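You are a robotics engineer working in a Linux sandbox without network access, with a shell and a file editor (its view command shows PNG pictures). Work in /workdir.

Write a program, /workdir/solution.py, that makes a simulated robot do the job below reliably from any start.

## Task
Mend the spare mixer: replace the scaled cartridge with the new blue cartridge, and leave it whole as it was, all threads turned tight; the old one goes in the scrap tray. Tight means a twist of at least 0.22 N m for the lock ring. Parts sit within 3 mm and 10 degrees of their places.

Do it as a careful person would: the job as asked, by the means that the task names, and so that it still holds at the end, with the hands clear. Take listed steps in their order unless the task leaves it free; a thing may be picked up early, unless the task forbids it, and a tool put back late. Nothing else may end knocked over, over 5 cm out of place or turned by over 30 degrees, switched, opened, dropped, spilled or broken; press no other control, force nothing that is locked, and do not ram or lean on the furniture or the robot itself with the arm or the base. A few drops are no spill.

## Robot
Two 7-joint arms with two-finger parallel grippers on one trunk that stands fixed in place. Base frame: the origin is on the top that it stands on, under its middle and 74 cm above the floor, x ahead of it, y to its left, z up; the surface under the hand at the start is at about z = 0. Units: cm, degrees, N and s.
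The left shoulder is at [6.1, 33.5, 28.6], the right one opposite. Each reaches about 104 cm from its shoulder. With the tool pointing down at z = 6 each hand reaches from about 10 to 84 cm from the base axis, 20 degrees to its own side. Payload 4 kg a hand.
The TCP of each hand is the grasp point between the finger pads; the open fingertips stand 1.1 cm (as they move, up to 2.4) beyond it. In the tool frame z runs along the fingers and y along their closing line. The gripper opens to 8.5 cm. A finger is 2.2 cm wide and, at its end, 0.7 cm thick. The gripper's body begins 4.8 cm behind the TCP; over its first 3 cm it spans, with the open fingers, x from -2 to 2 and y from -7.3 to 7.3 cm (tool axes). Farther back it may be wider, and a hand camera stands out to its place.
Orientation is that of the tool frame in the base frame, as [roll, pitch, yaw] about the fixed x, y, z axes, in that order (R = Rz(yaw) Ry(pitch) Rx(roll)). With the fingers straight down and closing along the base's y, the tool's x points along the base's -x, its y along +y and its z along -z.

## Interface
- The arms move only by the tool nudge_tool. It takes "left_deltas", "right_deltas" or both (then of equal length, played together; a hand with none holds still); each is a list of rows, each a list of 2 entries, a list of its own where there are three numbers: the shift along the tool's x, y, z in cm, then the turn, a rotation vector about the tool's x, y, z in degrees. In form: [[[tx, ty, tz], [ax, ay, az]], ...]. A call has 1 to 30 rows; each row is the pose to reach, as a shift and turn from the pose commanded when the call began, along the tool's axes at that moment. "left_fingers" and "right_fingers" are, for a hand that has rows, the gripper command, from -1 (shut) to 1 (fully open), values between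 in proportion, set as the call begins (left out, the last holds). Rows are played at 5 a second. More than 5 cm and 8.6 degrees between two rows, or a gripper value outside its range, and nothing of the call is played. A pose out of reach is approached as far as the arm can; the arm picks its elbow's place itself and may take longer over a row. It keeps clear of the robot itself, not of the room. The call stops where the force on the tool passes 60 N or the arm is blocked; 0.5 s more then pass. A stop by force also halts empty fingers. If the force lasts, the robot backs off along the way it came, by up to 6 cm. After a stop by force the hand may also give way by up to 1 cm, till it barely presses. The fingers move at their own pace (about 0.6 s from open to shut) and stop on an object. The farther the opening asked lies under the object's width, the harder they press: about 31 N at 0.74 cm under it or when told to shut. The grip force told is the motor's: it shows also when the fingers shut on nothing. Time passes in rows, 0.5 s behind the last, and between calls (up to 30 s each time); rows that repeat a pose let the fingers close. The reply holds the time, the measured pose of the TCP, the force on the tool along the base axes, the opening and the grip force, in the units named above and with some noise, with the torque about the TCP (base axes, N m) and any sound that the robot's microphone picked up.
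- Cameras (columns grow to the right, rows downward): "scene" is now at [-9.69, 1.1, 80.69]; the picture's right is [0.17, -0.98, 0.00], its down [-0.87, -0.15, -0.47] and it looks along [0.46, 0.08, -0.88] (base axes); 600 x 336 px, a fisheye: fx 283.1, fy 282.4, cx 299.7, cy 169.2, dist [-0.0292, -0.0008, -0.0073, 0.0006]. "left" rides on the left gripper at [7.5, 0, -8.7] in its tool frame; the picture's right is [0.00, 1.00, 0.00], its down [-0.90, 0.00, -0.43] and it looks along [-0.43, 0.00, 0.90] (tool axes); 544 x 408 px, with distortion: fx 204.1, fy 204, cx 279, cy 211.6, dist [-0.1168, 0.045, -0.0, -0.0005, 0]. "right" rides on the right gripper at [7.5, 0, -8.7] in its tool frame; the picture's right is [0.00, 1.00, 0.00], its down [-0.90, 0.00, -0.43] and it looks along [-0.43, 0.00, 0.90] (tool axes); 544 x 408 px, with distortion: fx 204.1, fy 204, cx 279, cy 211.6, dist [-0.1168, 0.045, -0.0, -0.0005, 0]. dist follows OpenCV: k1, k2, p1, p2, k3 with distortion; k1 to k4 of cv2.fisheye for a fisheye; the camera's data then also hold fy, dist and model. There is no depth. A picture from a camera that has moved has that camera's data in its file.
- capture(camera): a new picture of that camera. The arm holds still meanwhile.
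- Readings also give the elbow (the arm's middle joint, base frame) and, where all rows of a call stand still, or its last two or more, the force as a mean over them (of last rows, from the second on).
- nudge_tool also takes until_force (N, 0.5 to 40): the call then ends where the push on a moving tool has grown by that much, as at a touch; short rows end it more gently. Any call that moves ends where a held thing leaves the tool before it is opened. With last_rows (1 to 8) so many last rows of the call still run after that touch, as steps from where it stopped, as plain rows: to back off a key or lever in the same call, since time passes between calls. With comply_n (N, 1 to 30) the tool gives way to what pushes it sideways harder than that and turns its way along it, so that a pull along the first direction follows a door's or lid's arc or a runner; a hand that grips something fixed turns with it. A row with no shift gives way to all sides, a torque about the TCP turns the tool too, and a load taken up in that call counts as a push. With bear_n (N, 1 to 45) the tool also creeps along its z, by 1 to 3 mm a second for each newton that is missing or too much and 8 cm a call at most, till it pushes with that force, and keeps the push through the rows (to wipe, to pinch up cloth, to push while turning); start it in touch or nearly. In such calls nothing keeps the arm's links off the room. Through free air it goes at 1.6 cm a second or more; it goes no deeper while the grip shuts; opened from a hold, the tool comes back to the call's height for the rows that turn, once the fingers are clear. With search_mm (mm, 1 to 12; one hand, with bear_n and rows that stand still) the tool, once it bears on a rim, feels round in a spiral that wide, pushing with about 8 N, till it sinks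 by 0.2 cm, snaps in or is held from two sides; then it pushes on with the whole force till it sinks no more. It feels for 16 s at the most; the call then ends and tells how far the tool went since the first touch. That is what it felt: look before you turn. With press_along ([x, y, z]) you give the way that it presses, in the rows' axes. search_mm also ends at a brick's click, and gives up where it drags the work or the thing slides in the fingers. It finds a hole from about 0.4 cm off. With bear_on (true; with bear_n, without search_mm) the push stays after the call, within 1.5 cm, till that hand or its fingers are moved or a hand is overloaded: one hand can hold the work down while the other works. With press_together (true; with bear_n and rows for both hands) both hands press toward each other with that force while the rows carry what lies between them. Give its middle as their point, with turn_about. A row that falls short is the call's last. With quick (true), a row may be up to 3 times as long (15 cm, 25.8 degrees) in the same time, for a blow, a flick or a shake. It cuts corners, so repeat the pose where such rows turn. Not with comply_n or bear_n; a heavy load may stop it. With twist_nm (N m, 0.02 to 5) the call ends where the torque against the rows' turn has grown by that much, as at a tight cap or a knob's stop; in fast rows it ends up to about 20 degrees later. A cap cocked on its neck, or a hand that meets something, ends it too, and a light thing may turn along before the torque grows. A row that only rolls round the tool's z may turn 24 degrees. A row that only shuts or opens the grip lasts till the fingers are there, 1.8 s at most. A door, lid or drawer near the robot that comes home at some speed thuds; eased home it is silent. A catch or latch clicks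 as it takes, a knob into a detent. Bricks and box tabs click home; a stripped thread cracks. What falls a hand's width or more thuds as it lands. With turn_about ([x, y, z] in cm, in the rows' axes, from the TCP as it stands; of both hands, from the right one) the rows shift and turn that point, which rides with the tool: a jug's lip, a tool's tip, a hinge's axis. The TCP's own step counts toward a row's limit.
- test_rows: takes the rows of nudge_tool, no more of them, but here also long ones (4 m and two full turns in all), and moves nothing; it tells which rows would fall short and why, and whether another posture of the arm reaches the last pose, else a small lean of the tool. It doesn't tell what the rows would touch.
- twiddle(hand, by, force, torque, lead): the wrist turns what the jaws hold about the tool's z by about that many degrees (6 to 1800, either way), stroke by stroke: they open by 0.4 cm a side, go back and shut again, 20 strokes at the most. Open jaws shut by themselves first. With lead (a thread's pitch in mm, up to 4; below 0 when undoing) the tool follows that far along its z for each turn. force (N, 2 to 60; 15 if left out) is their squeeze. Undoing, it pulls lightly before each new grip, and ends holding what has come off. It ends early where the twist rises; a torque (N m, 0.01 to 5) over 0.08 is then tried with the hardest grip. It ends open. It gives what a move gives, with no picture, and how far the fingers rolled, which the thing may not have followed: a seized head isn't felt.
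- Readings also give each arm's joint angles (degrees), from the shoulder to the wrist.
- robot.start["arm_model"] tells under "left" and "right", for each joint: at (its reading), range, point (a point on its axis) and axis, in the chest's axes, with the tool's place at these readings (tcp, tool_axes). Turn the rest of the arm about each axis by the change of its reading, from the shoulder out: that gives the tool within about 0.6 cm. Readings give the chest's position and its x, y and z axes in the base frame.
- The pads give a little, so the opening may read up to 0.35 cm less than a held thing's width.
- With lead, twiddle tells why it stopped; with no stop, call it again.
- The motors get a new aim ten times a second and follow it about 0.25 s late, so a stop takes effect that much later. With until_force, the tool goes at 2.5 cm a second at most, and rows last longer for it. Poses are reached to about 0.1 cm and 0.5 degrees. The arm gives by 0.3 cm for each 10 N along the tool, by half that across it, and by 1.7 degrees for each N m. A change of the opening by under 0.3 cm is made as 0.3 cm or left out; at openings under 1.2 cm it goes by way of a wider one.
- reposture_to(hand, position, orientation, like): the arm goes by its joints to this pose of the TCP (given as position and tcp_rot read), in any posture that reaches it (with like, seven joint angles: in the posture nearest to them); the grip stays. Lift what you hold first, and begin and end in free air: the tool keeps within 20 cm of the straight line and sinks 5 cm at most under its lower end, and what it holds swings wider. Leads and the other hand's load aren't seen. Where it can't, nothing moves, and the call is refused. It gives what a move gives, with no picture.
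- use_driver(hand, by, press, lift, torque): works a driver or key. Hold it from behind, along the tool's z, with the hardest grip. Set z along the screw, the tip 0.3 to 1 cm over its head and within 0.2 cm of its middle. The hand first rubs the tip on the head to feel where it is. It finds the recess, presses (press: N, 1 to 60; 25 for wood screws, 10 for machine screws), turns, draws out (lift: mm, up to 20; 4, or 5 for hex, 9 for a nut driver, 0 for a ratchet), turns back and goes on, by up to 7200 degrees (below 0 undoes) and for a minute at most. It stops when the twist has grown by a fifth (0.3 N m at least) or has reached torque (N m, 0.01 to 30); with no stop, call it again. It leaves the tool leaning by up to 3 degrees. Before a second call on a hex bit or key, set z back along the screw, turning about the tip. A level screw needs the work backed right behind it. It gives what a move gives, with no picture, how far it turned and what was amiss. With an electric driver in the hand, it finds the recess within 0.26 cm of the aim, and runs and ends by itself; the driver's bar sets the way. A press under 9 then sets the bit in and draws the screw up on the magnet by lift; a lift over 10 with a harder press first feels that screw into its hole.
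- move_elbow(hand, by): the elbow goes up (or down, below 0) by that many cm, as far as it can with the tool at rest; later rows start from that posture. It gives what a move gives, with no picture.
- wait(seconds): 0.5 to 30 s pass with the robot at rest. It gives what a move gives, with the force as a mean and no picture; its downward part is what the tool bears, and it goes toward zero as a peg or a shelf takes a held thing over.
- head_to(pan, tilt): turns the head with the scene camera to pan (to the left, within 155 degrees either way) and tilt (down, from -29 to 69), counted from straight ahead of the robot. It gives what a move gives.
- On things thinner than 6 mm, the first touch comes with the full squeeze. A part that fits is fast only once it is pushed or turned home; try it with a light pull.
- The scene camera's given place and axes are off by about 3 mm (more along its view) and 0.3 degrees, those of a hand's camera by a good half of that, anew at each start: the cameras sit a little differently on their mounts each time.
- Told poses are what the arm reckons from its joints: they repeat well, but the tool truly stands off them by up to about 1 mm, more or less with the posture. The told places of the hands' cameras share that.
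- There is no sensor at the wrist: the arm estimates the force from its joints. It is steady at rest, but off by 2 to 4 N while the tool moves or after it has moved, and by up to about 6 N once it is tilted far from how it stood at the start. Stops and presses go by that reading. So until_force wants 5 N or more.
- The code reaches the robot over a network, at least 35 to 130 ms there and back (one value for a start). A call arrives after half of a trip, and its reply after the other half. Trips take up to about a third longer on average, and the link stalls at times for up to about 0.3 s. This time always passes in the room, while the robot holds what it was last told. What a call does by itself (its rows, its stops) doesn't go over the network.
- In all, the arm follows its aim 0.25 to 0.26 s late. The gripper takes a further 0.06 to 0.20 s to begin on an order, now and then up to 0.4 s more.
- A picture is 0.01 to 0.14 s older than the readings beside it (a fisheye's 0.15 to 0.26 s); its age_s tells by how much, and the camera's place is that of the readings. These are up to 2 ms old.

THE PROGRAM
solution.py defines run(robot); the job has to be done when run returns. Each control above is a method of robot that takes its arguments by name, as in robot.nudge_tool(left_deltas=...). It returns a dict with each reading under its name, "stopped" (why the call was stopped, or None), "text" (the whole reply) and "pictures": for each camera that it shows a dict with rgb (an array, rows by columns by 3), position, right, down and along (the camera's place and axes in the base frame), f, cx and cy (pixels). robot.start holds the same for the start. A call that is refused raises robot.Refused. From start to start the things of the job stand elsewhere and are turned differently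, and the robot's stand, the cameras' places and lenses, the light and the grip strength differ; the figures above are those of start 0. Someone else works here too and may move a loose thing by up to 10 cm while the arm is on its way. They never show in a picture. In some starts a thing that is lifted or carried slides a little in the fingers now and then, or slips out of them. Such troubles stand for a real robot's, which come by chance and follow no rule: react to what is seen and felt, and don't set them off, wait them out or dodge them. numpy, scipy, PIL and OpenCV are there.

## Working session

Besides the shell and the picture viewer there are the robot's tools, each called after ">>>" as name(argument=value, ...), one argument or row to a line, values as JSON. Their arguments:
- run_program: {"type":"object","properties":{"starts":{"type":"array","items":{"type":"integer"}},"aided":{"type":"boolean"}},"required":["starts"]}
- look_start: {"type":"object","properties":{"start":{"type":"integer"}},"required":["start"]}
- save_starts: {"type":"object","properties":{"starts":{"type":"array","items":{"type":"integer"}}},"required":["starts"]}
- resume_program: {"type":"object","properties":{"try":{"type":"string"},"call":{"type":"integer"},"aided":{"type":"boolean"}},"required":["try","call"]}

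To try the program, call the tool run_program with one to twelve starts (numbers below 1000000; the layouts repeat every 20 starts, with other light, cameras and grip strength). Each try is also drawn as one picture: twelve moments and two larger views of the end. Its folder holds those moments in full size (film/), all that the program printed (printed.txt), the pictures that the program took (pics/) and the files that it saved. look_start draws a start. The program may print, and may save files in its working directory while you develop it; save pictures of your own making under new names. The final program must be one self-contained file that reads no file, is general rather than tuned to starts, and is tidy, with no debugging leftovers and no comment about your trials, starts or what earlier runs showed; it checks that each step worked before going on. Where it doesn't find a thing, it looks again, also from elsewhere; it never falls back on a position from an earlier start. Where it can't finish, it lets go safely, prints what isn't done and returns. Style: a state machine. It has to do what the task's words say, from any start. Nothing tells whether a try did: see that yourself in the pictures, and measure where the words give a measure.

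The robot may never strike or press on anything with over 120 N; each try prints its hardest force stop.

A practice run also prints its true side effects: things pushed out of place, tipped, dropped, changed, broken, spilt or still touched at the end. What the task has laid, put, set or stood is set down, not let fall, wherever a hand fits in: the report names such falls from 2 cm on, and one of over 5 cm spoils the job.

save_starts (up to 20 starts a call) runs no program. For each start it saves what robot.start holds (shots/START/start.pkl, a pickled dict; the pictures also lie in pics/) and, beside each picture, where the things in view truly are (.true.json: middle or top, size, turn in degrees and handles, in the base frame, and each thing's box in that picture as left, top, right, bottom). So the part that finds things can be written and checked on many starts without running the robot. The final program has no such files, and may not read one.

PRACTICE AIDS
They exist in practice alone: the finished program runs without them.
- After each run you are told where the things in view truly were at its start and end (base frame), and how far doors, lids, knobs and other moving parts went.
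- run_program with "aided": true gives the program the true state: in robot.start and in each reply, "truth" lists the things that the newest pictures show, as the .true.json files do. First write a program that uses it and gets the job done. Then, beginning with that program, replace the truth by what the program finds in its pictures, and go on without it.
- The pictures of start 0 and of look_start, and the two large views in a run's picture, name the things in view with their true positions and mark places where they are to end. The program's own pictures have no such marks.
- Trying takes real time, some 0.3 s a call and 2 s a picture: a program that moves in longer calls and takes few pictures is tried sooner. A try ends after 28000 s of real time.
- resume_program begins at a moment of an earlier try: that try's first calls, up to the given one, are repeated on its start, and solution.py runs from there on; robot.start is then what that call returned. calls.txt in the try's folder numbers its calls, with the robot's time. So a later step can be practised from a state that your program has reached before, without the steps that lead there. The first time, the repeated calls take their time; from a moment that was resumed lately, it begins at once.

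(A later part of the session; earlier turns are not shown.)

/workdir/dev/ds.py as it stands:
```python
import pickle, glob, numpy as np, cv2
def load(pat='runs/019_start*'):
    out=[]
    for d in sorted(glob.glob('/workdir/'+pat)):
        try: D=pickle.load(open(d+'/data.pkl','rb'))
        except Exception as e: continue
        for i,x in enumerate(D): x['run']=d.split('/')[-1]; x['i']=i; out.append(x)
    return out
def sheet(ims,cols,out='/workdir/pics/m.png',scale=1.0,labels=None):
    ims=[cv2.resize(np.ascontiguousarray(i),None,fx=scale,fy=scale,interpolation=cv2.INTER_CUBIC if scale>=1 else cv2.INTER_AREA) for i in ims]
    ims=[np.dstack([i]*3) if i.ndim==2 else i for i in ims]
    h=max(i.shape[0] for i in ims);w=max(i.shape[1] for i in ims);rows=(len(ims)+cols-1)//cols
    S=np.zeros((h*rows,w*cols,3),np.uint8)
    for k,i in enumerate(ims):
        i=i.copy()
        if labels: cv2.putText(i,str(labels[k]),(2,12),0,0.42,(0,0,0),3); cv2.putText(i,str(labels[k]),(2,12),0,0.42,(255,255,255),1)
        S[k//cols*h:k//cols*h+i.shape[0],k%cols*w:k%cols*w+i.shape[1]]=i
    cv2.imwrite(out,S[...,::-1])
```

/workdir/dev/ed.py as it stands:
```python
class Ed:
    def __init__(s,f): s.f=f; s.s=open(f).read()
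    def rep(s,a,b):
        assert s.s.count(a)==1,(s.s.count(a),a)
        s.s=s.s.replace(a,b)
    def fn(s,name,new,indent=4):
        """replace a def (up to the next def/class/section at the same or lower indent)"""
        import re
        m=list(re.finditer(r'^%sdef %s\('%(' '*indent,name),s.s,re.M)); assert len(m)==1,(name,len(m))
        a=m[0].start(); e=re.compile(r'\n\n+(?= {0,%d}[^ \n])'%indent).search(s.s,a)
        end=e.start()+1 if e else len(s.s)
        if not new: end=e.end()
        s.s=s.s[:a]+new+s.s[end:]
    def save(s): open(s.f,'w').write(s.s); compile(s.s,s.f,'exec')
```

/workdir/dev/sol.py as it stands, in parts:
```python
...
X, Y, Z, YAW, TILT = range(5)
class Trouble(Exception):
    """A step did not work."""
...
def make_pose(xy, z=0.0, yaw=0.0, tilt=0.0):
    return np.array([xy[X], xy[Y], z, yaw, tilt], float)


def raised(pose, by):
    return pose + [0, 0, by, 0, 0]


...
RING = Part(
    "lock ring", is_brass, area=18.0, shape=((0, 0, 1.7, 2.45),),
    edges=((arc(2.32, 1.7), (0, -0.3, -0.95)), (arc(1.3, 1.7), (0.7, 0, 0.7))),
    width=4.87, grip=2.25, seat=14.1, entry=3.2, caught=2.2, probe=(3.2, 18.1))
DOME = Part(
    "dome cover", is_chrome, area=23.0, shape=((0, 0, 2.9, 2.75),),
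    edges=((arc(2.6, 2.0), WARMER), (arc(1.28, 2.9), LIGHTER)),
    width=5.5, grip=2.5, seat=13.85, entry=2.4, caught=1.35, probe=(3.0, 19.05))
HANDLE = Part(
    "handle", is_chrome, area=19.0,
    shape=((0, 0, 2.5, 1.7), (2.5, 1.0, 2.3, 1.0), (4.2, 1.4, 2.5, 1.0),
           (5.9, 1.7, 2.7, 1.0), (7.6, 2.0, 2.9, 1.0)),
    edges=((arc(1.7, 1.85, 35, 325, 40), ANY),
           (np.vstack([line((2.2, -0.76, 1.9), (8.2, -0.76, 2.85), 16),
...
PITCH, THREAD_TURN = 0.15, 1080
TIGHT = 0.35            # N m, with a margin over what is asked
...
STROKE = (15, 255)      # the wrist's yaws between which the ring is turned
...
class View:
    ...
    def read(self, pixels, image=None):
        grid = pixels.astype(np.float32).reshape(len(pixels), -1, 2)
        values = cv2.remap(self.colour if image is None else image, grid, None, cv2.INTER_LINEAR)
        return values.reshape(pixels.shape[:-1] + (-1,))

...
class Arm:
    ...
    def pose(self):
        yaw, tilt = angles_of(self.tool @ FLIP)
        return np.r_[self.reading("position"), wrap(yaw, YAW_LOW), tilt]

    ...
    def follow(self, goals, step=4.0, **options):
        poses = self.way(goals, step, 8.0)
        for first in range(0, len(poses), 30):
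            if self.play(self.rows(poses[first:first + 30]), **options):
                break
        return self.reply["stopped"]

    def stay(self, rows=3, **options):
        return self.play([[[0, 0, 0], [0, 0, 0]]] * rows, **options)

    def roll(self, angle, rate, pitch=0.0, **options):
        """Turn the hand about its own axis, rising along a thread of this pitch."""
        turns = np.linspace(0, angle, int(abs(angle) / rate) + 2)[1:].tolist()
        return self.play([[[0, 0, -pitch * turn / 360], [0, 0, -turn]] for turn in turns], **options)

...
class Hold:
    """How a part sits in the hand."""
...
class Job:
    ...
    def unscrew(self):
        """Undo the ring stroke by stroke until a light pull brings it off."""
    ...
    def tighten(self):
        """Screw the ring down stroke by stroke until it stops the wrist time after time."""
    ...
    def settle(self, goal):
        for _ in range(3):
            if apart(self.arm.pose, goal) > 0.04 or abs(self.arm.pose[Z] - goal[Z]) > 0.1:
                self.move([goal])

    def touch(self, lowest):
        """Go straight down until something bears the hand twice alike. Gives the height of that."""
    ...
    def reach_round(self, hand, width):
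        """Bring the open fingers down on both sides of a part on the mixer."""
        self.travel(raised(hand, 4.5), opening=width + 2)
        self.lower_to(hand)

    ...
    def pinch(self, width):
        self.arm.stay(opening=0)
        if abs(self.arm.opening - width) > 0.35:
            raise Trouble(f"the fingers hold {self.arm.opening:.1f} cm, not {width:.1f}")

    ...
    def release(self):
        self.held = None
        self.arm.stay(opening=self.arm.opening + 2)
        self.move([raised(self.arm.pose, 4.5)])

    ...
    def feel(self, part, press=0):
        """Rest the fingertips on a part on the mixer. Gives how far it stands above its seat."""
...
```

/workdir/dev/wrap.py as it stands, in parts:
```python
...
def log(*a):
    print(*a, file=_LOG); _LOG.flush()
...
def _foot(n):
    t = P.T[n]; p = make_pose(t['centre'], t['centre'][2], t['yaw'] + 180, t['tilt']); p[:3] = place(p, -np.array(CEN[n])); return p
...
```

```bash
cd /workdir/runs; ls 024_start9 024_start9/pics | head -80; sed -n 78,112p 024_start9/calls.txt | cut -c1-260; grep -n "UNSCREW" -A22 024_start14/log.txt | cut -c1-200 | head -70
```

```text
024_start9:
calls.txt
data.pkl
film
film.png
log.txt
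pics
printed.txt
solution.py

024_start9/pics:
000_left.json
000_left.png
000_right.json
000_right.png
000_scene.json
000_scene.png
002_scene.json
002_scene.png
007_left.json
007_left.png
010_left.json
010_left.png
014_left.json
014_left.png
017_left.json
017_left.png
021_left.json
021_left.png
042_left.json
042_left.png
063_left.json
063_left.png
113_left.json
113_left.png
145_left.json
145_left.png
152_left.json
152_left.png
155_left.json
155_left.png
158_left.json
158_left.png
162_left.json
162_left.png
165_left.json
165_left.png
168_left.json
168_left.png
172_left.json
172_left.png
175_left.json
175_left.png
223_left.json
223_left.png
226_left.json
226_left.png
240_left.json
240_left.png
243_left.json
243_left.png
246_left.json
246_left.png
249_left.json
249_left.png
252_left.json
252_left.png
256_left.json
256_left.png
258_left.json
258_left.png
272_left.json
272_left.png
282_left.json
282_left.png
285_left.json
285_left.png
289_left.json
289_left.png
291_left.json
78 130.7 s nudge_tool
79 131.7 s nudge_tool
80 132.7 s nudge_tool
81 134.3 s nudge_tool
82 138.4 s nudge_tool
83 140.7 s nudge_tool
84 142.1 s nudge_tool
85 143.7 s nudge_tool
86 145.1 s nudge_tool
87 146.5 s nudge_tool
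88 146.6 s test_rows
89 152.2 s nudge_tool
90 152.3 s capture
91 155.5 s nudge_tool
92 158.3 s nudge_tool
93 159.3 s nudge_tool
94 160.3 s nudge_tool
95 161.9 s nudge_tool
96 166.3 s nudge_tool
97 168.1 s nudge_tool
98 172.2 s nudge_tool
99 173.2 s nudge_tool
100 174.2 s nudge_tool
101 175.1 s nudge_tool
102 176.7 s nudge_tool
103 179.0 s nudge_tool
104 180.8 s nudge_tool
105 182.4 s nudge_tool
106 183.4 s nudge_tool
107 184.4 s nudge_tool
108 185.4 s nudge_tool
109 187.2 s nudge_tool
110 189.0 s nudge_tool
111 190.6 s nudge_tool
112 192.2 s nudge_tool
25:UNSCREW call 44 t 64.0 lock ring
26-   roll 240 yaw 254.8 z 16.44 T -0.07 F [-0.1, 0.9, -0.3] False 150.0
27-   roll -240 yaw 15.0 z 16.51 T 0.06 F [-0.7, 1.5, -0.6] False 150.0
28-   roll 240 yaw 255.1 z 16.46 T -0.1 F [-1.5, -2.2, -1.4] False 31.0
29-   roll -240 yaw 14.8 z 16.52 T -0.07 F [-0.3, 1.7, 0.6] False 31.0
30-   roll 240 yaw 255.0 z 16.63 T 0.02 F [-1.5, 1.7, 0.6] False -92.0
31-   roll -240 yaw 14.6 z 16.7 T -0.07 F [-0.5, 0.8, 0.7] False -92.0
32-   roll 240 yaw 255.5 z 16.7 T 0.08 F [0.0, 0.9, 0.0] False 148.0
33-   roll -240 yaw 14.5 z 16.75 T -0.03 F [-1.4, 1.3, -0.3] False 148.0
34-   roll 240 yaw 255.0 z 16.88 T -0.01 F [-1.7, 0.9, -0.7] False 28.0
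35-   !! MOVED 132.9 lock ring [30.1, -6.5, 15.4] 28.0 -> [30.1, -6.4, 17.0] 28.0 1
36-PUT_AWAY call 75 t 132.9 lock ring
37-   !! STOP 76 134.2 [30.05, -6.38, 21.65] stopped in row 5 (left hand): the held thing left the tool; the commanded pose is now the measured one
38-  ## put_away: the lock ring has slipped
39-RECOVER call 76 t 134.2 lock ring
40-INSPECT call 79 t 138.8 lock ring
41- q0.10/0.81 q0.43/0.07 q0.73/0.04 q0.19/0.38   look_into_mixer [30.06 -6.44  0.   89.86  0.  ] lock ring err [-0.04  0.03] -0.1 tilt 0
42:UNSCREW call 82 t 144.5 lock ring
43-   !! MOVED 156.5 scaled cartridge [30.1, -6.6, 15.2] -89.0 -> [30.1, -6.5, 15.2] -81.0 0
44-   !! MOVED 156.5 spare mixer [30.1, -1.6, 8.1] -90.0 -> [29.4, -1.6, 8.1] -82.0 0
45-   roll 240 yaw 254.7 z 16.52 T -0.09 F [-0.4, 0.3, -0.8] False 35.0
46-   roll -240 yaw 15.2 z 16.55 T -0.06 F [-0.4, 1.0, 1.1] False 35.0
47-   roll 240 yaw 255.6 z 16.66 T -0.05 F [0.3, 6.4, 1.2] False -85.0
48-   roll -241 yaw 14.5 z 16.58 T -0.01 F [0.3, 1.3, 1.1] False -85.0
49-   roll 240 yaw 255.4 z 16.62 T 0.1 F [-0.5, 2.6, -0.4] False 156.0
50-   roll -240 yaw 14.7 z 16.67 T 0.04 F [0.3, 1.7, -0.2] False 156.0
51-   roll 240 yaw 255.7 z 16.77 T 0.06 F [0.9, 5.5, 1.7] False 37.0
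52-   roll -241 yaw 14.0 z 16.76 T 0.01 F [-0.3, -0.4, -0.1] False 38.0
53-   roll 240 yaw 255.1 z 16.8 T -0.08 F [-1.3, 4.4, -0.7] False -82.0
54-   !! MOVED 212.7 lock ring [30.1, -6.4, 15.5] -82.0 -> [30.1, -6.5, 17.0] -82.0 0
55-PUT_AWAY call 111 t 212.7 lock ring
56-   touch 3.18 lowest 1.75 true-believed [  -0.08   -0.07    0.12 -157.1    -0.3 ] off axis 
57-   release [ 20.15 -27.92   7.63 255.1    0.2 ]
58-INSPECT call 118 t 225.0 blue cartridge
59- q0.27/0.21 q0.13/0.93 q0.18/0.30 q0.85/0.11   look_into_mixer [30.13 -6.35  0.   97.81  0.  ] scaled cartridge err [0.05 0.07] -0.2 tilt 0
60-TAKE_OFF call 122 t 232.1 scaled cartridge
61-   grab scaled cartridge [30.13 -6.38 19.12 97.9   0.2 ] [ 0.04  0.   -7.39] 0.93
62-PUT_AWAY call 131 t 244.1 scaled cartridge
63-   touch 8.73 lowest 7.29 true-believed [0.   0.04 0.06 1.1  0.  ] off axis 
64-   release [ 34.73 -24.45  13.19  97.9   -0.  ]
```

```bash
cd /workdir/runs; for d in 018_start* 019_start* 02[2-4]_start*; do n=$(grep -c "left the tool\|INHAND\|slipped" $d/log.txt 2>/dev/null); if [ "${n:-0}" != 0 ]; then echo "== $d"; grep -n "left the tool\|INHAND\|slipped\|## " $d/log.txt | cut -c1-190 | head -12; fi; done
```

```text
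== 022_start0
108:   !! STOP 244 413.8 [29.83, -1.39, 21.78] stopped in row 3 (left hand): the held thing left the tool; the commanded pose is now the measured one
124:  ## put_on: the handle does not go on
126:   !! INHAND 469.2 mixer handle [-0.01 -0.06  0.19] tilt 0 [21.8, -6.9, 2.6] op 3.4
147:  ## The mixer is mended.
== 022_start2
19:   !! INHAND 61.5 dome cover [-0.07 -0.06  0.6 ] tilt 1 [27.8, -11.5, 4.2] op 5.51
124:  ## put_on: the handle does not go on
146:  ## The mixer is mended.
== 023_start14
19:   !! INHAND 54.9 dome cover [ 0.05 -0.08  0.49] tilt 1 [21.8, -21.9, 4.6] op 5.53
39:   !! INHAND 144.5 lock ring [ 0.06 -0.07  0.68] tilt 1 [20.8, 9.0, 3.7] op 4.8
47:   !! INHAND 175.9 scaled cartridge [0.01 0.03 0.3 ] tilt 0 [34.6, -24.6, 7.0] op 0.88
199:  ## tighten: the ring does not get tight
358:  ## tighten: the ring does not get tight
516:  ## tighten: the ring does not get tight
675:  ## tighten: the ring does not get tight
831:  ## tighten: the ring does not get tight
1000:  ## tighten: the ring does not get tight
1165:  ## tighten: the ring does not get tight
1326:  ## tighten: the ring does not get tight
1484:  ## tighten: the ring does not get tight
== 023_start3
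113:   !! STOP 269 435.1 [34.93, -1.43, 21.82] stopped in row 2 (left hand): the held thing left the tool; the commanded pose is now the measured one
133:  ## The mixer is mended.
== 023_start5
43:   !! STOP 106 182.7 [35.18, -6.47, 22.7] stopped in row 5 (left hand): the held thing left the tool; the commanded pose is now the measured one
44:  ## put_away: the scaled cartridge has slipped
51:   !! INHAND 204.4 scaled cartridge [0.1  0.02 0.3 ] tilt 0 [39.8, -24.7, 7.0] op 0.89
205:  ## tighten: the ring does not get tight
366:  ## tighten: the ring does not get tight
525:  ## tighten: the ring does not get tight
720:  ## tighten: the ring does not get tight
893:  ## tighten: the ring does not get tight
1054:  ## tighten: the ring does not get tight
1215:  ## tighten: the ring does not get tight
1411:  ## The mixer is mended.
== 023_start9
11:   !! INHAND 33.2 mixer handle [-0.14 -0.06 -0.49] tilt 17 [20.1, -11.2, 1.9] op 3.41
12:   !! INHAND 34.7 mixer handle [-0.13  0.1  -0.59] tilt 8 [20.0, -11.1, 2.3] op 3.41
190:  ## tighten: the ring does not get tight
349:  ## tighten: the ring does not get tight
514:  ## tighten: the ring does not get tight
576:   !! STOP 1277 1529.0 [29.48, -6.78, 21.63] stopped in row 3 (left hand): the held thing left the tool; the commanded pose is now the measured one
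598:  ## The mixer is mended.
== 024_start10
11:   !! INHAND 32.8 mixer handle [-0.   -0.09  0.3 ] tilt 4 [19.5, 3.1, 4.6] op 3.4
12:   !! INHAND 36.8 mixer handle [-0.06 -0.03 -0.33] tilt 0 [19.5, 3.1, 2.6] op 3.4
110:   !! STOP 234 384.4 [29.99, 3.53, 21.76] stopped in row 2 (left hand): the held thing left the tool; the commanded pose is now the measured one
133:  ## The mixer is mended.
== 024_start14
11:   !! INHAND 29.4 mixer handle [-0.02 -0.26  0.37] tilt 7 [20.5, -11.6, 4.4] op 3.35
12:   !! INHAND 33.7 mixer handle [ 0.04 -0.08 -0.46] tilt 0 [20.5, -11.7, 2.5] op 3.35
37:   !! STOP 76 134.2 [30.05, -6.38, 21.65] stopped in row 5 (left hand): the held thing left the tool; the commanded pose is now the measured one
38:  ## put_away: the lock ring has slipped
128:   !! STOP 260 471.4 [30.07, -6.22, 21.6] stopped in row 2 (left hand): the held thing left the tool; the commanded pose is now the measured one
137:   !! STOP 277 488.8 [20.2, -15.04, 14.38] stopped in row 4 (left hand): the held thing left the tool; the commanded pose is now the measured one
138:  ## put_on: the handle has slipped
149:   !! INHAND 523.4 mixer handle [-0.07  0.04  0.13] tilt 1 [29.5, -3.0, 18.7] op 3.4
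161:  ## The mixer is mended.
== 024_start4
107:   !! STOP 228 395.5 [29.98, -6.44, 21.66] stopped in row 3 (left hand): the held thing left the tool; the commanded pose is now the measured one
127:  ## The mixer is mended.
== 024_start7
54:   !! STOP 120 203.5 [34.58, 20.21, 20.91] stopped in row 4 (left hand): the held thing left the tool; the commanded pose is now the measured one
55:  ## put_on: the blue cartridge has slipped
121:   !! STOP 268 455.5 [35.16, -6.43, 21.36] stopped in row 2 (left hand): the held thing left the tool; the commanded pose is now the measured one
141:  ## The mixer is mended.
== 024_start8
43:   !! INHAND 168.4 scaled cartridge [ 0.   -0.03  0.25] tilt 0 [34.7, -9.7, 7.0] op 0.88
71:   !! STOP 156 249.7 [19.58, -12.94, 17.01] stopped in row 5 (left hand): the held thing left the tool; the commanded pose is now the measured one
72:  ## put_on: the lock ring has slipped
121:   !! STOP 268 437.8 [29.98, 8.36, 21.87] stopped in row 2 (left hand): the held thing left the tool; the commanded pose is now the measured one
141:  ## The mixer is mended.
== 024_start9
35:   !! STOP 84 142.1 [30.05, -6.56, 21.62] stopped in row 5 (left hand): the held thing left the tool; the commanded pose is now the measured one
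36:  ## put_away: the lock ring has slipped
46:   !! STOP 103 179.0 [29.96, -6.84, 16.62] stopped in row 7 (left hand): the held thing left the tool; the commanded pose is now the measured one
67:  ## unscrew: the fingers hold 0.0 cm, not 4.9
71: q0.10/0.77 q0.12/0.67 q0.11/0.76 q0.08/0.39  ## inspect: the mixer is not where it was
123:   !! STOP 253 417.6 [39.63, 11.9, 17.0] stopped in row 5 (left hand): the held thing left the tool; the commanded pose is now the measured one
124:  ## put_on: the lock ring has slipped
173:   !! STOP 358 605.4 [33.31, -4.11, 21.5] stopped in row 2 (left hand): the held thing left the tool; the commanded pose is now the measured one
194:  ## The mixer is mended.
```

```bash
cd /workdir/runs; for d in 024_start*; do echo "== $d"; grep -n "straighten" $d/log.txt | cut -c1-170; grep "TIGHTEN" -A30 $d/log.txt | grep "True\|roll -20 \|feel lock" | cut -c1-120; grep "true-believed" $d/log.txt | grep "off axis \[" | cut -c1-140; done
```

```text
== 024_start10
96:   straighten [108.9, 31.9, 93.2, 95.6, -31.6, 87.1, 46.6] -> [53.3, 10.7, 3.2, 93.9, -0.4, 75.6, 9.8] 5.2 []
   roll -240 yaw 116.5 z 16.36 T -0.25 F [1.2, -2.2, 2.1] True 13.0
   roll -101 yaw 114.2 z 16.36 T 0.18 F [0.6, -3.5, 1.3] True 13.0
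   roll -99 yaw 113.5 z 16.35 T 0.08 F [1.8, -0.5, 2.6] True 13.0
   roll -20 yaw 93.9 z 16.33 T 0.12 F [1.7, -0.2, 1.6] False 13.0
   feel lock ring 0.03
 q0.64/0.08   still_there True
 q0.55/0.14   still_there True
   touch 19.22 lowest 18.39 true-believed [-0.05 -0.03  0.02 -0.6   0.1 ] off axis [0.01 0.02]
   touch 16.77 lowest 15.55 true-believed [-0.07  0.09  0.03 94.8   0.1 ] off axis [0.   0.07]
   touch 16.41 lowest 15.52 true-believed [-0.02 -0.01  0.01 30.4  -0.3 ] off axis [ 0.   -0.03]
   touch 21.38 lowest 18.81 true-believed [0.03 0.03 0.45 3.2  5.  ] off axis [ 0.08 -0.03]
   touch 20.35 lowest 18.81 true-believed [ 0.03 -0.02  0.41  3.4   4.6 ] off axis [ 0.08 -0.23]
== 024_start14
114:   straighten [102.0, 37.7, 81.0, 81.3, -37.1, 91.4, 35.5] -> [54.9, 21.5, -5.3, 79.4, 2.1, 79.1, -0.1] 5.0 []
   roll -240 yaw 117.9 z 16.35 T 0.05 F [0.8, 1.3, 0.8] True -96.0
   roll -103 yaw 113.7 z 16.34 T -0.48 F [-0.4, 2.2, 0.4] True -100.0
   roll -99 yaw 111.3 z 16.32 T -0.57 F [0.5, 2.1, 0.9] True -104.0
   roll -20 yaw 92.8 z 16.3 T 0.22 F [0.0, -0.6, 0.2] False -104.0
   feel lock ring 0.03
 q0.65/0.08   still_there True
 q0.60/0.14   still_there True
   touch 19.16 lowest 18.27 true-believed [-0.06 -0.07 -0.04  0.4  -0.1 ] off axis [0.   0.07]
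   touch 16.84 lowest 15.58 true-believed [ -0.03  -0.02  -0.01 -22.2   -0.3 ] off axis [0.02 0.02]
   touch 16.47 lowest 15.57 true-believed [ -0.01  -0.03   0.01 -31.    -0.1 ] off axis [0.12 0.02]
   touch 19.92 lowest 18.86 true-believed [-0.02  0.06  0.    3.9   1.2 ] off axis [0.13 0.08]
== 024_start4
93:   straighten [100.7, 35.0, 75.6, 81.1, -33.8, 89.3, 32.3] -> [55.1, 21.6, -5.2, 79.0, 2.0, 79.7, -0.3] 4.7 []
   roll -240 yaw 114.5 z 16.39 T -0.42 F [1.3, 1.0, 0.9] True 13.0
   roll -99 yaw 112.3 z 16.38 T -0.13 F [3.1, 0.6, 0.5] True 11.0
   roll -97 yaw 110.8 z 16.38 T -0.54 F [2.9, 0.4, 0.2] True 9.0
   roll -20 yaw 93.1 z 16.34 T 0.69 F [1.3, -0.8, 1.3] False 5.0
   feel lock ring -0.01
 q0.65/0.24   still_there True
 q0.54/0.38   still_there True
   touch 19.16 lowest 18.32 true-believed [ 0.04 -0.03  0.01  0.1   0.  ] off axis [ 0.   -0.08]
   touch 16.86 lowest 15.6 true-believed [ 0.01  0.03 -0.01 91.1   0.2 ] off axis [ 0.   -0.03]
   touch 16.46 lowest 15.56 true-believed [  0.06  -0.01  -0.   -29.8    0.2 ] off axis [-0.1   0.07]
   touch 19.74 lowest 18.81 true-believed [ 0.05  0.06 -0.03 -0.5  -0.1 ] off axis [-0.06  0.08]
== 024_start5
93:   straighten [90.0, 36.6, 69.6, 74.8, -34.1, 90.6, 34.7] -> [50.7, 25.5, -4.6, 73.1, 2.0, 81.4, 4.8] 4.4 []
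   roll -240 yaw 114.9 z 16.42 T -0.28 F [0.7, -0.3, 0.3] True 12.0
   roll -100 yaw 111.7 z 16.4 T -0.31 F [-2.5, 0.5, 2.1] True 11.0
   roll -97 yaw 111.0 z 16.41 T -0.18 F [-2.2, -1.5, 2.0] True 10.0
   roll -20 yaw 91.3 z 16.37 T 0.11 F [-3.2, -1.0, 1.7] False 10.0
   feel lock ring 0.04
 q0.67/0.08   still_there True
 q0.60/0.07   still_there True
   touch 19.22 lowest 18.35 true-believed [-0.03 -0.09 -0.02  0.5   1.  ] off axis [ 0.   -0.14]
   touch 16.83 lowest 15.55 true-believed [-0.    0.01 -0.03 90.9  -0.2 ] off axis [0.   0.07]
   touch 16.47 lowest 15.57 true-believed [ -0.01   0.02  -0.   -31.2    0.1 ] off axis [ 0.08 -0.03]
   touch 19.74 lowest 18.83 true-believed [ 0.07  0.08 -0.01  1.4  -0.3 ] off axis [ 0.08 -0.02]
== 024_start6
93:   straighten [105.4, 32.9, 84.2, 89.1, -32.7, 87.6, 39.1] -> [49.7, 16.1, -7.2, 87.1, 2.1, 77.0, 2.9] 4.9 []
   roll -240 yaw 114.8 z 16.36 T -0.47 F [1.4, -0.7, 0.1] True 13.0
   roll -100 yaw 112.9 z 16.36 T -0.52 F [1.0, 0.3, 0.4] True 10.0
   roll -98 yaw 110.4 z 16.35 T -0.09 F [0.6, -1.2, 0.1] True 10.0
   roll -20 yaw 90.4 z 16.34 T 0.1 F [3.1, 0.2, -0.2] False 8.0
   feel lock ring 0.01
 q0.62/0.12   still_there True
 q0.55/0.20   still_there True
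   touch 19.13 lowest 18.28 true-believed [ 0.06 -0.04  0.01 -0.1  -0.  ] off axis [ 0.   -0.08]
   touch 16.76 lowest 15.52 true-believed [ 0.06 -0.05  0.01 89.   -0.1 ] off axis [ 0.   -0.03]
   touch 16.4 lowest 15.52 true-believed [  0.04  -0.07   0.02 -30.9   -0.4 ] off axis [ 0.   -0.03]
   touch 19.72 lowest 18.79 true-believed [-0.02 -0.05 -0.02 -1.2  -0.1 ] off axis [-0.02 -0.02]
== 024_start7
107:   straighten [90.3, 37.0, 70.8, 75.0, -34.9, 90.9, 35.3] -> [50.5, 25.7, -4.5, 72.7, 1.8, 81.7, 5.2] 4.6 []
   roll -240 yaw 124.8 z 16.38 T -0.27 F [5.6, -1.5, 2.2] True 23.0
   roll -110 yaw 112.8 z 16.36 T -0.12 F [1.7, 0.1, -0.6] True 12.0
   roll -98 yaw 111.5 z 16.35 T 0.17 F [3.6, 0.3, 0.6] True 11.0
   roll -20 yaw 91.8 z 16.3 T 0.04 F [1.7, -0.2, -1.9] False 11.0
   feel lock ring 0.04
 q0.66/0.02   still_there True
 q0.61/0.03   still_there True
   touch 19.26 lowest 18.43 true-believed [ 0.04  0.    0.03 -0.1   0.  ] off axis [0.   0.02]
   touch 16.82 lowest 15.55 true-believed [-0.05  0.05 -0.02 93.3  -0.1 ] off axis [0.   0.07]
   touch 16.43 lowest 15.59 true-believed [ -0.09   0.08   0.06 -31.2    0.2 ] off axis [0.   0.07]
   touch 19.69 lowest 18.8 true-believed [-0.07 -0.03  0.01  0.6   0.  ] off axis [ 0.   -0.02]
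== 024_start8
6:   straighten [113.0, 18.9, 89.2, 101.2, -19.1, 79.4, 39.9] -> [46.5, 5.8, 1.4, 99.7, -0.2, 74.7, 14.8] 5.5 []
59:   straighten [4.0, 10.3, -48.9, 98.5, 8.0, 75.2, 5.4] -> [40.4, 6.2, -5.6, 99.4, 0.6, 74.7, 13.8] 3.6 []
107:   straighten [114.5, 26.0, 98.4, 101.8, -25.6, 82.7, 48.0] -> [47.7, 5.5, 2.2, 100.0, -0.1, 74.5, 14.5] 5.8 []
   roll -240 yaw 118.8 z 16.32 T -0.53 F [-0.2, -0.2, 3.5] True 17.0
   roll -104 yaw 116.6 z 16.33 T -0.59 F [-0.2, 0.2, 1.9] True 15.0
   roll -102 yaw 115.4 z 16.32 T -0.07 F [-1.4, 1.1, 1.8] True 14.0
   roll -20 yaw 95.7 z 16.29 T 0.3 F [-0.5, -1.0, 0.8] False 13.0
   feel lock ring 0.05
 q0.66/0.03   still_there True
 q0.67/0.01   still_there True
   touch 19.21 lowest 18.35 true-believed [ 0.07  0.08 -0.01 -0.1   0.  ] off axis [0.   0.02]
   touch 16.83 lowest 15.56 true-believed [ 0.01  0.19 -0.02 92.8   0.  ] off axis [0.   0.07]
   touch 16.5 lowest 15.59 true-believed [ -0.01   0.11  -0.   -30.5   -0.1 ] off axis [-0.1  -0.03]
   touch 19.76 lowest 18.84 true-believed [ 0.08  0.22 -0.02  1.1  -0.3 ] off axis [ 0.   -0.02]
== 024_start9
70:   straighten [26.2, 31.5, -56.3, 77.4, 25.8, 84.8, -21.1] -> [54.7, 21.9, -6.0, 78.7, 2.3, 79.8, -0.9] 3.5 []
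159:   straighten [95.8, 35.4, 76.6, 81.3, -34.5, 89.5, 38.4] -> [51.9, 21.5, -1.9, 79.3, 0.3, 79.3, 6.6] 4.7 []
   roll -240 yaw 123.1 z 16.36 T -0.3 F [0.4, 0.4, -0.2] True 141.0
   roll -108 yaw 118.9 z 16.36 T -0.39 F [-0.6, 0.5, 0.6] True 136.0
   roll -104 yaw 117.5 z 16.35 T -0.51 F [-0.6, 0.4, 1.3] True 136.0
   roll -20 yaw 99.2 z 16.34 T 0.67 F [-5.0, 4.2, 3.0] False 134.0
   feel lock ring 0.03
 q0.60/0.12   still_there True
 q0.61/0.18   still_there True
   touch 19.25 lowest 18.37 true-believed [ 0.04 -0.01 -0.    0.1  -0.3 ] off axis [-0.01 -0.03]
   touch 17.08 lowest 15.59 true-believed [ -0.08  -0.01  -0.24 123.2   -0.2 ] off axis [0.02 0.03]
   touch 16.47 lowest 15.57 true-believed [  0.07   0.06   0.   -28.     0.  ] off axis [0.02 0.03]
   touch 19.89 lowest 18.82 true-believed [0.11 0.   0.17 2.1  1.9 ] off axis [ 0.07 -0.08]
```

```bash
cd /workdir/dev; cp sol.py sol_v1.py; cat > e1.py <<'EOF'
from ed import Ed
e=Ed('sol.py')
e.fn('unscrew','''    def unscrew(self):
        """Undo the ring stroke by stroke until a light pull brings it off."""
        rise = max(self.feel(RING), 0.0)
        hand = make_pose(self.mixer, RING.seat + RING.grip + rise, STROKE[0])
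        self.reach_round(hand, RING.width)
        self.pinch(RING.width)
        if rise < 0.3:
            self.arm.roll(20, 10)
        to_go, stops = THREAD_TURN * (rise < 0.3), 0
        while stops < 4 and to_go > -THREAD_TURN:
            if to_go <= 0 and self.pull_ring():
                return self.put_away
            hand[Z] = RING.seat + RING.grip + PITCH * (THREAD_TURN - max(to_go, 0)) / 360
            gone, stopped = self.turn_ring(hand, STROKE[1], rate=15)
            to_go -= gone
            stops = (stops if gone < 60 else 0) + stopped
        raise Trouble("the ring does not come off")
''')
e.fn('tighten','''    def tighten(self):
        """Screw the ring down stroke by stroke until it stops the wrist time after time."""
        hand = make_pose(self.mixer, RING.seat + RING.grip + PITCH * THREAD_TURN / 360, STROKE[1])
        self.reach_round(hand, RING.width)
        self.pinch(RING.width)
        self.touch(hand[Z] - 1.0)
        to_go, stops = THREAD_TURN, 0
        while stops < (3 if to_go < 100 else 6):
            if to_go < -THREAD_TURN:
                raise Trouble("the ring does not get tight")
            hand[Z] = RING.seat + RING.grip + PITCH * max(to_go, 0) / 360
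            gone, stopped = self.turn_ring(hand, STROKE[0], rate=10)
            to_go -= gone
            stops = (stops if gone < 30 else 0) + stopped
        # The wrist springs back from a stop, so the last turn is an unguarded one forward.
        self.arm.roll(-20, 5)
        self.release()
        if self.feel(RING) > 0.3:
            return self.unscrew
        self.done.add(RING)
        return self.inspect
''')
e.fn('regrip_ring','''    def turn_ring(self, hand, end, rate):
        """Roll the wrist toward the yaw `end`, with a new grip at the pose `hand` if it is there.

        Gives how far it went, and whether the ring's twist stopped it.
        """
        if abs(end - self.arm.pose[YAW]) < 20:
            self.arm.stay(opening=RING.width + 1.5)
            self.arm.roll(hand[YAW] - self.arm.pose[YAW], 22)
            self.settle(hand)
            self.pinch(RING.width)
        before = self.arm.pose[YAW]
        stopped = self.arm.roll(end - before, rate, PITCH, twist_nm=TIGHT)
        if stopped and "torque" not in stopped:
            raise Trouble(stopped)
        return abs(self.arm.pose[YAW] - before), bool(stopped)

    def pull_ring(self):
        """Whether a light pull lifts the gripped ring."""
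        hand = self.arm.pose
        if self.arm.follow([raised(hand, 1.5)], step=0.25, until_force=6):
            self.arm.follow([hand], step=0.5)
        else:
            self.held = Hold(RING, raised(hand, -RING.grip), hand, RING.width)
        return self.held is not None
''')
e.save()
EOF
python3 e1.py
cat > prep_truth.py <<'EOF'

def prepare(job):
    for part in (HANDLE, DOME):
        n = part.name.replace('handle', 'mixer handle')
        if n in P.T: job.places[part] = _foot(n)
LIMIT = 130
EOF
cat sol.py wrap.py prep_truth.py > ../solution.py; grep -h -o '"left_grip_force": [0-9.]*' -r ../runs/024_start*/ | head -3; python3 - <<'EOF'
import ds
for x in ds.load('runs/024_start*'):
    pass
EOF
```

```text
(no output)
```

>>> resume_program(
  try="024_start9",
  call=90,
  aided=true,
)

```text
start 9: the program ran to its end; ended at 348 s after 130 calls; force stops 0; side effects: none; picture: runs/025_start9/film.png
truly, at the start (base frame, cm): blue cartridge middle [26.0, 17.7, 4.4], turned 86.0 degrees; dome cover middle [30.1, -6.5, 15.3], turned -90.0 degrees; mixer handle middle [30.1, -3.1, 18.5], turned -90.0 degrees; mixer scrap top [34.6, -24.5, 1.4], turned -90.0 degrees; spare mixer middle [30.1, -1.6, 8.1], turned -90.0 degrees; mixer parts board middle [28.6, -4.0, 0.5], turned -90.0 degrees; scrap tray middle [34.6, -24.5, 2.3], turned -90.0 degrees; mixer leaflet middle [55.0, -25.1, 13.3], turned -87.0 degrees; tidy parts board middle [54.1, -19.0, 78.7], turned -90.0 degrees
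truly, at the end (base frame, cm): blue cartridge middle [30.1, -6.7, 15.2], turned -89.0 degrees; lock ring middle [30.1, -6.5, 15.4], turned -91.0 degrees; dome cover middle [20.0, -20.8, 2.5], turned -90.0 degrees; mixer handle middle [20.2, -11.5, 2.5], turned -90.0 degrees; scaled cartridge middle [34.6, -24.8, 4.8], turned -90.0 degrees; mixer scrap top [34.6, -24.5, 1.4], turned -90.0 degrees; spare mixer middle [30.1, -1.7, 8.1], turned -90.0 degrees; mixer parts board middle [28.6, -4.0, 0.5], turned -90.0 degrees; scrap tray middle [34.6, -24.5, 2.3], turned -90.0 degrees; mixer leaflet middle [55.0, -25.1, 13.3], turned -87.0 degrees
line 994, in pinch
    self.arm.stay(opening=0)
    ~~~~~~~~~~~~~^^^^^^^^^^^
  File "solution.py", line 508, in stay
    return self.play([[[0, 0, 0], [0, 0, 0]]] * rows, **options)
           ~~~~~~~~~^^^^^^^^^^^^^^^^^^^^^^^^^^^^^^^^^^^^^^^^^^^^
  File "solution.py", line 497, in play
    self.reply = self.robot.nudge_tool(**options)
                 ~~~~~~~~~~~~~~~~~~~~~^^^^^^^^^^^
  File "solution.py", line 1146, in g
    if s.n > globals().get('LIMIT', 900): raise RuntimeError('call limit')
                                          ^^^^^^^^^^^^^^^^^^^^^^^^^^^^^^^^
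RuntimeError: call limit
```

```bash
cd /workdir/runs; cut -c1-170 025_start9/log.txt | head -32; python3 - <<'EOF'
import sys; sys.path.insert(0,'/workdir/dev')
import ds
x=ds.load('runs/025_start9')[-1]
print(x['last'].keys())
EOF
```

```text
FIND_WORK call 0 t 152.3 handle
SURVEY call 3 t 155.0 handle
 q0.15/0.46 q0.48/0.09 q0.83/0.11 q0.28/0.21   look_into_mixer [30.3  -6.52  0.   89.9   0.  ] lock ring err [0.2  0.05] -0.1 tilt 0
 q0.23/0.81 q0.50/0.60 q0.79/0.62 q0.20/0.52 q0.18/0.33 q0.50/0.04 q0.84/0.03 q0.27/0.22   look_into_mixer [29.68 -6.5   0.   89.87  0.  ] lock ring err [-0.42  0.07] -0.
INSPECT call 21 t 173.3 lock ring
 q0.12/0.99 q0.48/0.29 q0.77/0.31 q0.24/0.22   look_into_mixer [29.99 -6.51  0.   90.35  0.  ] lock ring err [-0.11  0.06] 0.4 tilt 0
UNSCREW call 24 t 177.2 lock ring
   touch 18.57 lowest 17.3
   feel lock ring 0.47
   roll 240 yaw 254.9 z 16.96 T -0.05 F [-0.8, 0.7, -0.4] False -88.0
   !! MOVED 205.0 lock ring [30.1, -6.5, 15.5] -88.0 -> [30.1, -6.4, 17.1] -88.0 1
PUT_AWAY call 39 t 205.0 lock ring
   touch 3.34 lowest 1.75 true-believed [   0.06    0.06   -0.03 -162.7    -0.  ] off axis 
   release [ 20.17 -27.86   7.84 254.7   -0.  ]
INSPECT call 46 t 217.7 blue cartridge
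   straighten [82.3, 22.7, 35.9, 81.1, -13.5, 80.2, 13.7] -> [55.7, 21.1, -4.4, 79.9, 1.6, 78.7, -0.1] 3.4 []
 q0.25/0.32 q0.21/0.36 q0.21/0.34 q0.80/0.01   look_into_mixer [30.   -6.51  0.   90.35  0.  ] scaled cartridge err [-0.1   0.06] 0.3 tilt 0
TAKE_OFF call 52 t 229.0 scaled cartridge
   grab scaled cartridge [30.01 -6.51 19.14 90.5   0.1 ] [-0.   0.  -7.4] 0.88
PUT_AWAY call 60 t 240.2 scaled cartridge
   touch 8.73 lowest 7.3 true-believed [ 0.05  0.02  0.07 -0.5  -0.2 ] off axis 
   release [ 34.54 -24.66  13.2   90.4    0.2 ]
INSPECT call 67 t 252.4 None
 q0.18/0.33 q0.33/0.42 q0.23/0.39 q0.79/0.05   look_into_mixer [30.01 -6.56  0.   90.08  0.  ] None err [-0.09  0.01] 0.1 tilt 0
SCRAP call 70 t 255.5 None
INSPECT call 73 t 258.2 None
 q0.23/0.34 q0.26/0.40 q0.27/0.32 q0.79/0.02   look_into_mixer [30.   -6.54  0.   90.41  0.  ] None err [-0.1   0.03] 0.4 tilt 0
PUT_ON call 76 t 260.9 None
 q1.00/0.39 q1.00/0.00 q1.00/0.00   measure blue cartridge [ 25.93  17.57   1.   -94.26   0.  ] err [-0.06  0.02] -0.3 tilt 0
 q0.92/0.14   still_there True
 q0.84/0.18   still_there True
   grab blue cartridge [25.92 17.53  8.49 85.6   0.1 ] [ 0.05  0.   -7.4 ] 0.91
dict_keys(['stopped', 'text', 'time', 'left_position', 'left_tcp_rot', 'left_wrist_force', 'left_ft_torque', 'left_opening', 'left_grip_force', 'left_joint angles', 'left_elbow', 'right_position', 'right_tcp_rot', 'right_wrist_force', 'right_ft_torque', 'right_opening', 'right_grip_force', 'right_joint angles', 'right_elbow', "left joints allow a turn about the tool's z of", 'chest position', 'chest axes', 'head pan, tilt'])
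```

```bash
cd /workdir/dev; cat sol.py wrap.py > ../solution.py; cat > sm.py <<'EOF'
import sys,glob,re
for d in sorted(glob.glob('/workdir/runs/%s_start*'%sys.argv[1]),key=lambda s:int(s.split('start')[-1])):
    L=open(d+'/log.txt').read().split('\n')
    print('==',d.split('/')[-1],[l for l in L if l.startswith('END')][0][:16])
    st=''
    for l in L:
        l=re.sub(r' q\d\.\d\d/\d+\.\d\d','',l).strip()
        if re.match(r'[A-Z_]+ call',l): st=l.split()[0]+'@'+l.split()[2]; continue
        show=False
        if l.startswith('##') and 'is mended' not in l: show=True
        if 'Traceback' in l or 'Error' in l: show=True
        if '!! STOP' in l and 'torque grew' not in l and not (st.startswith('PRESS') and 'left the tool' in l): show=True; l=l.replace('; the commanded pose is now the measured one','').replace('stopped in ','').replace('(left hand)','')
        if '!! INHAND' in l: show=True
        if '!! MOVED' in l and not (st.startswith('UNSCREW') and 'lock ring' in l) and not (st.startswith('PUT_AWAY') and 'handle' in l and l.endswith('19')): show=True
        m=re.match(r'touch ([\d.]+) lowest ([\d.]+) true-bel',l)
        if m and st.startswith('PUT_ON') and float(m[1])-float(m[2])>(1.45 if 15<float(m[2])<16 else 1.15): show=True
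        if l.startswith('feel') and float(l.split()[-1])>0.15: show=True
        if 'still_there False' in l: show=True
        if l.startswith('measure') and 'None' in l: show=True
        if show: print('  ',st,l[:150])
EOF
python3 sm.py 024 | head -5
```

```text
== 024_start4 END 266 441.9 [(
== 024_start5 END 269 454.3 [(
== 024_start6 END 252 432.9 [(
== 024_start7 END 302 500.3 [(
   PUT_ON@107 !! STOP 120 203.5 [34.58, 20.21, 20.91] row 4 : the held thing left the tool
```

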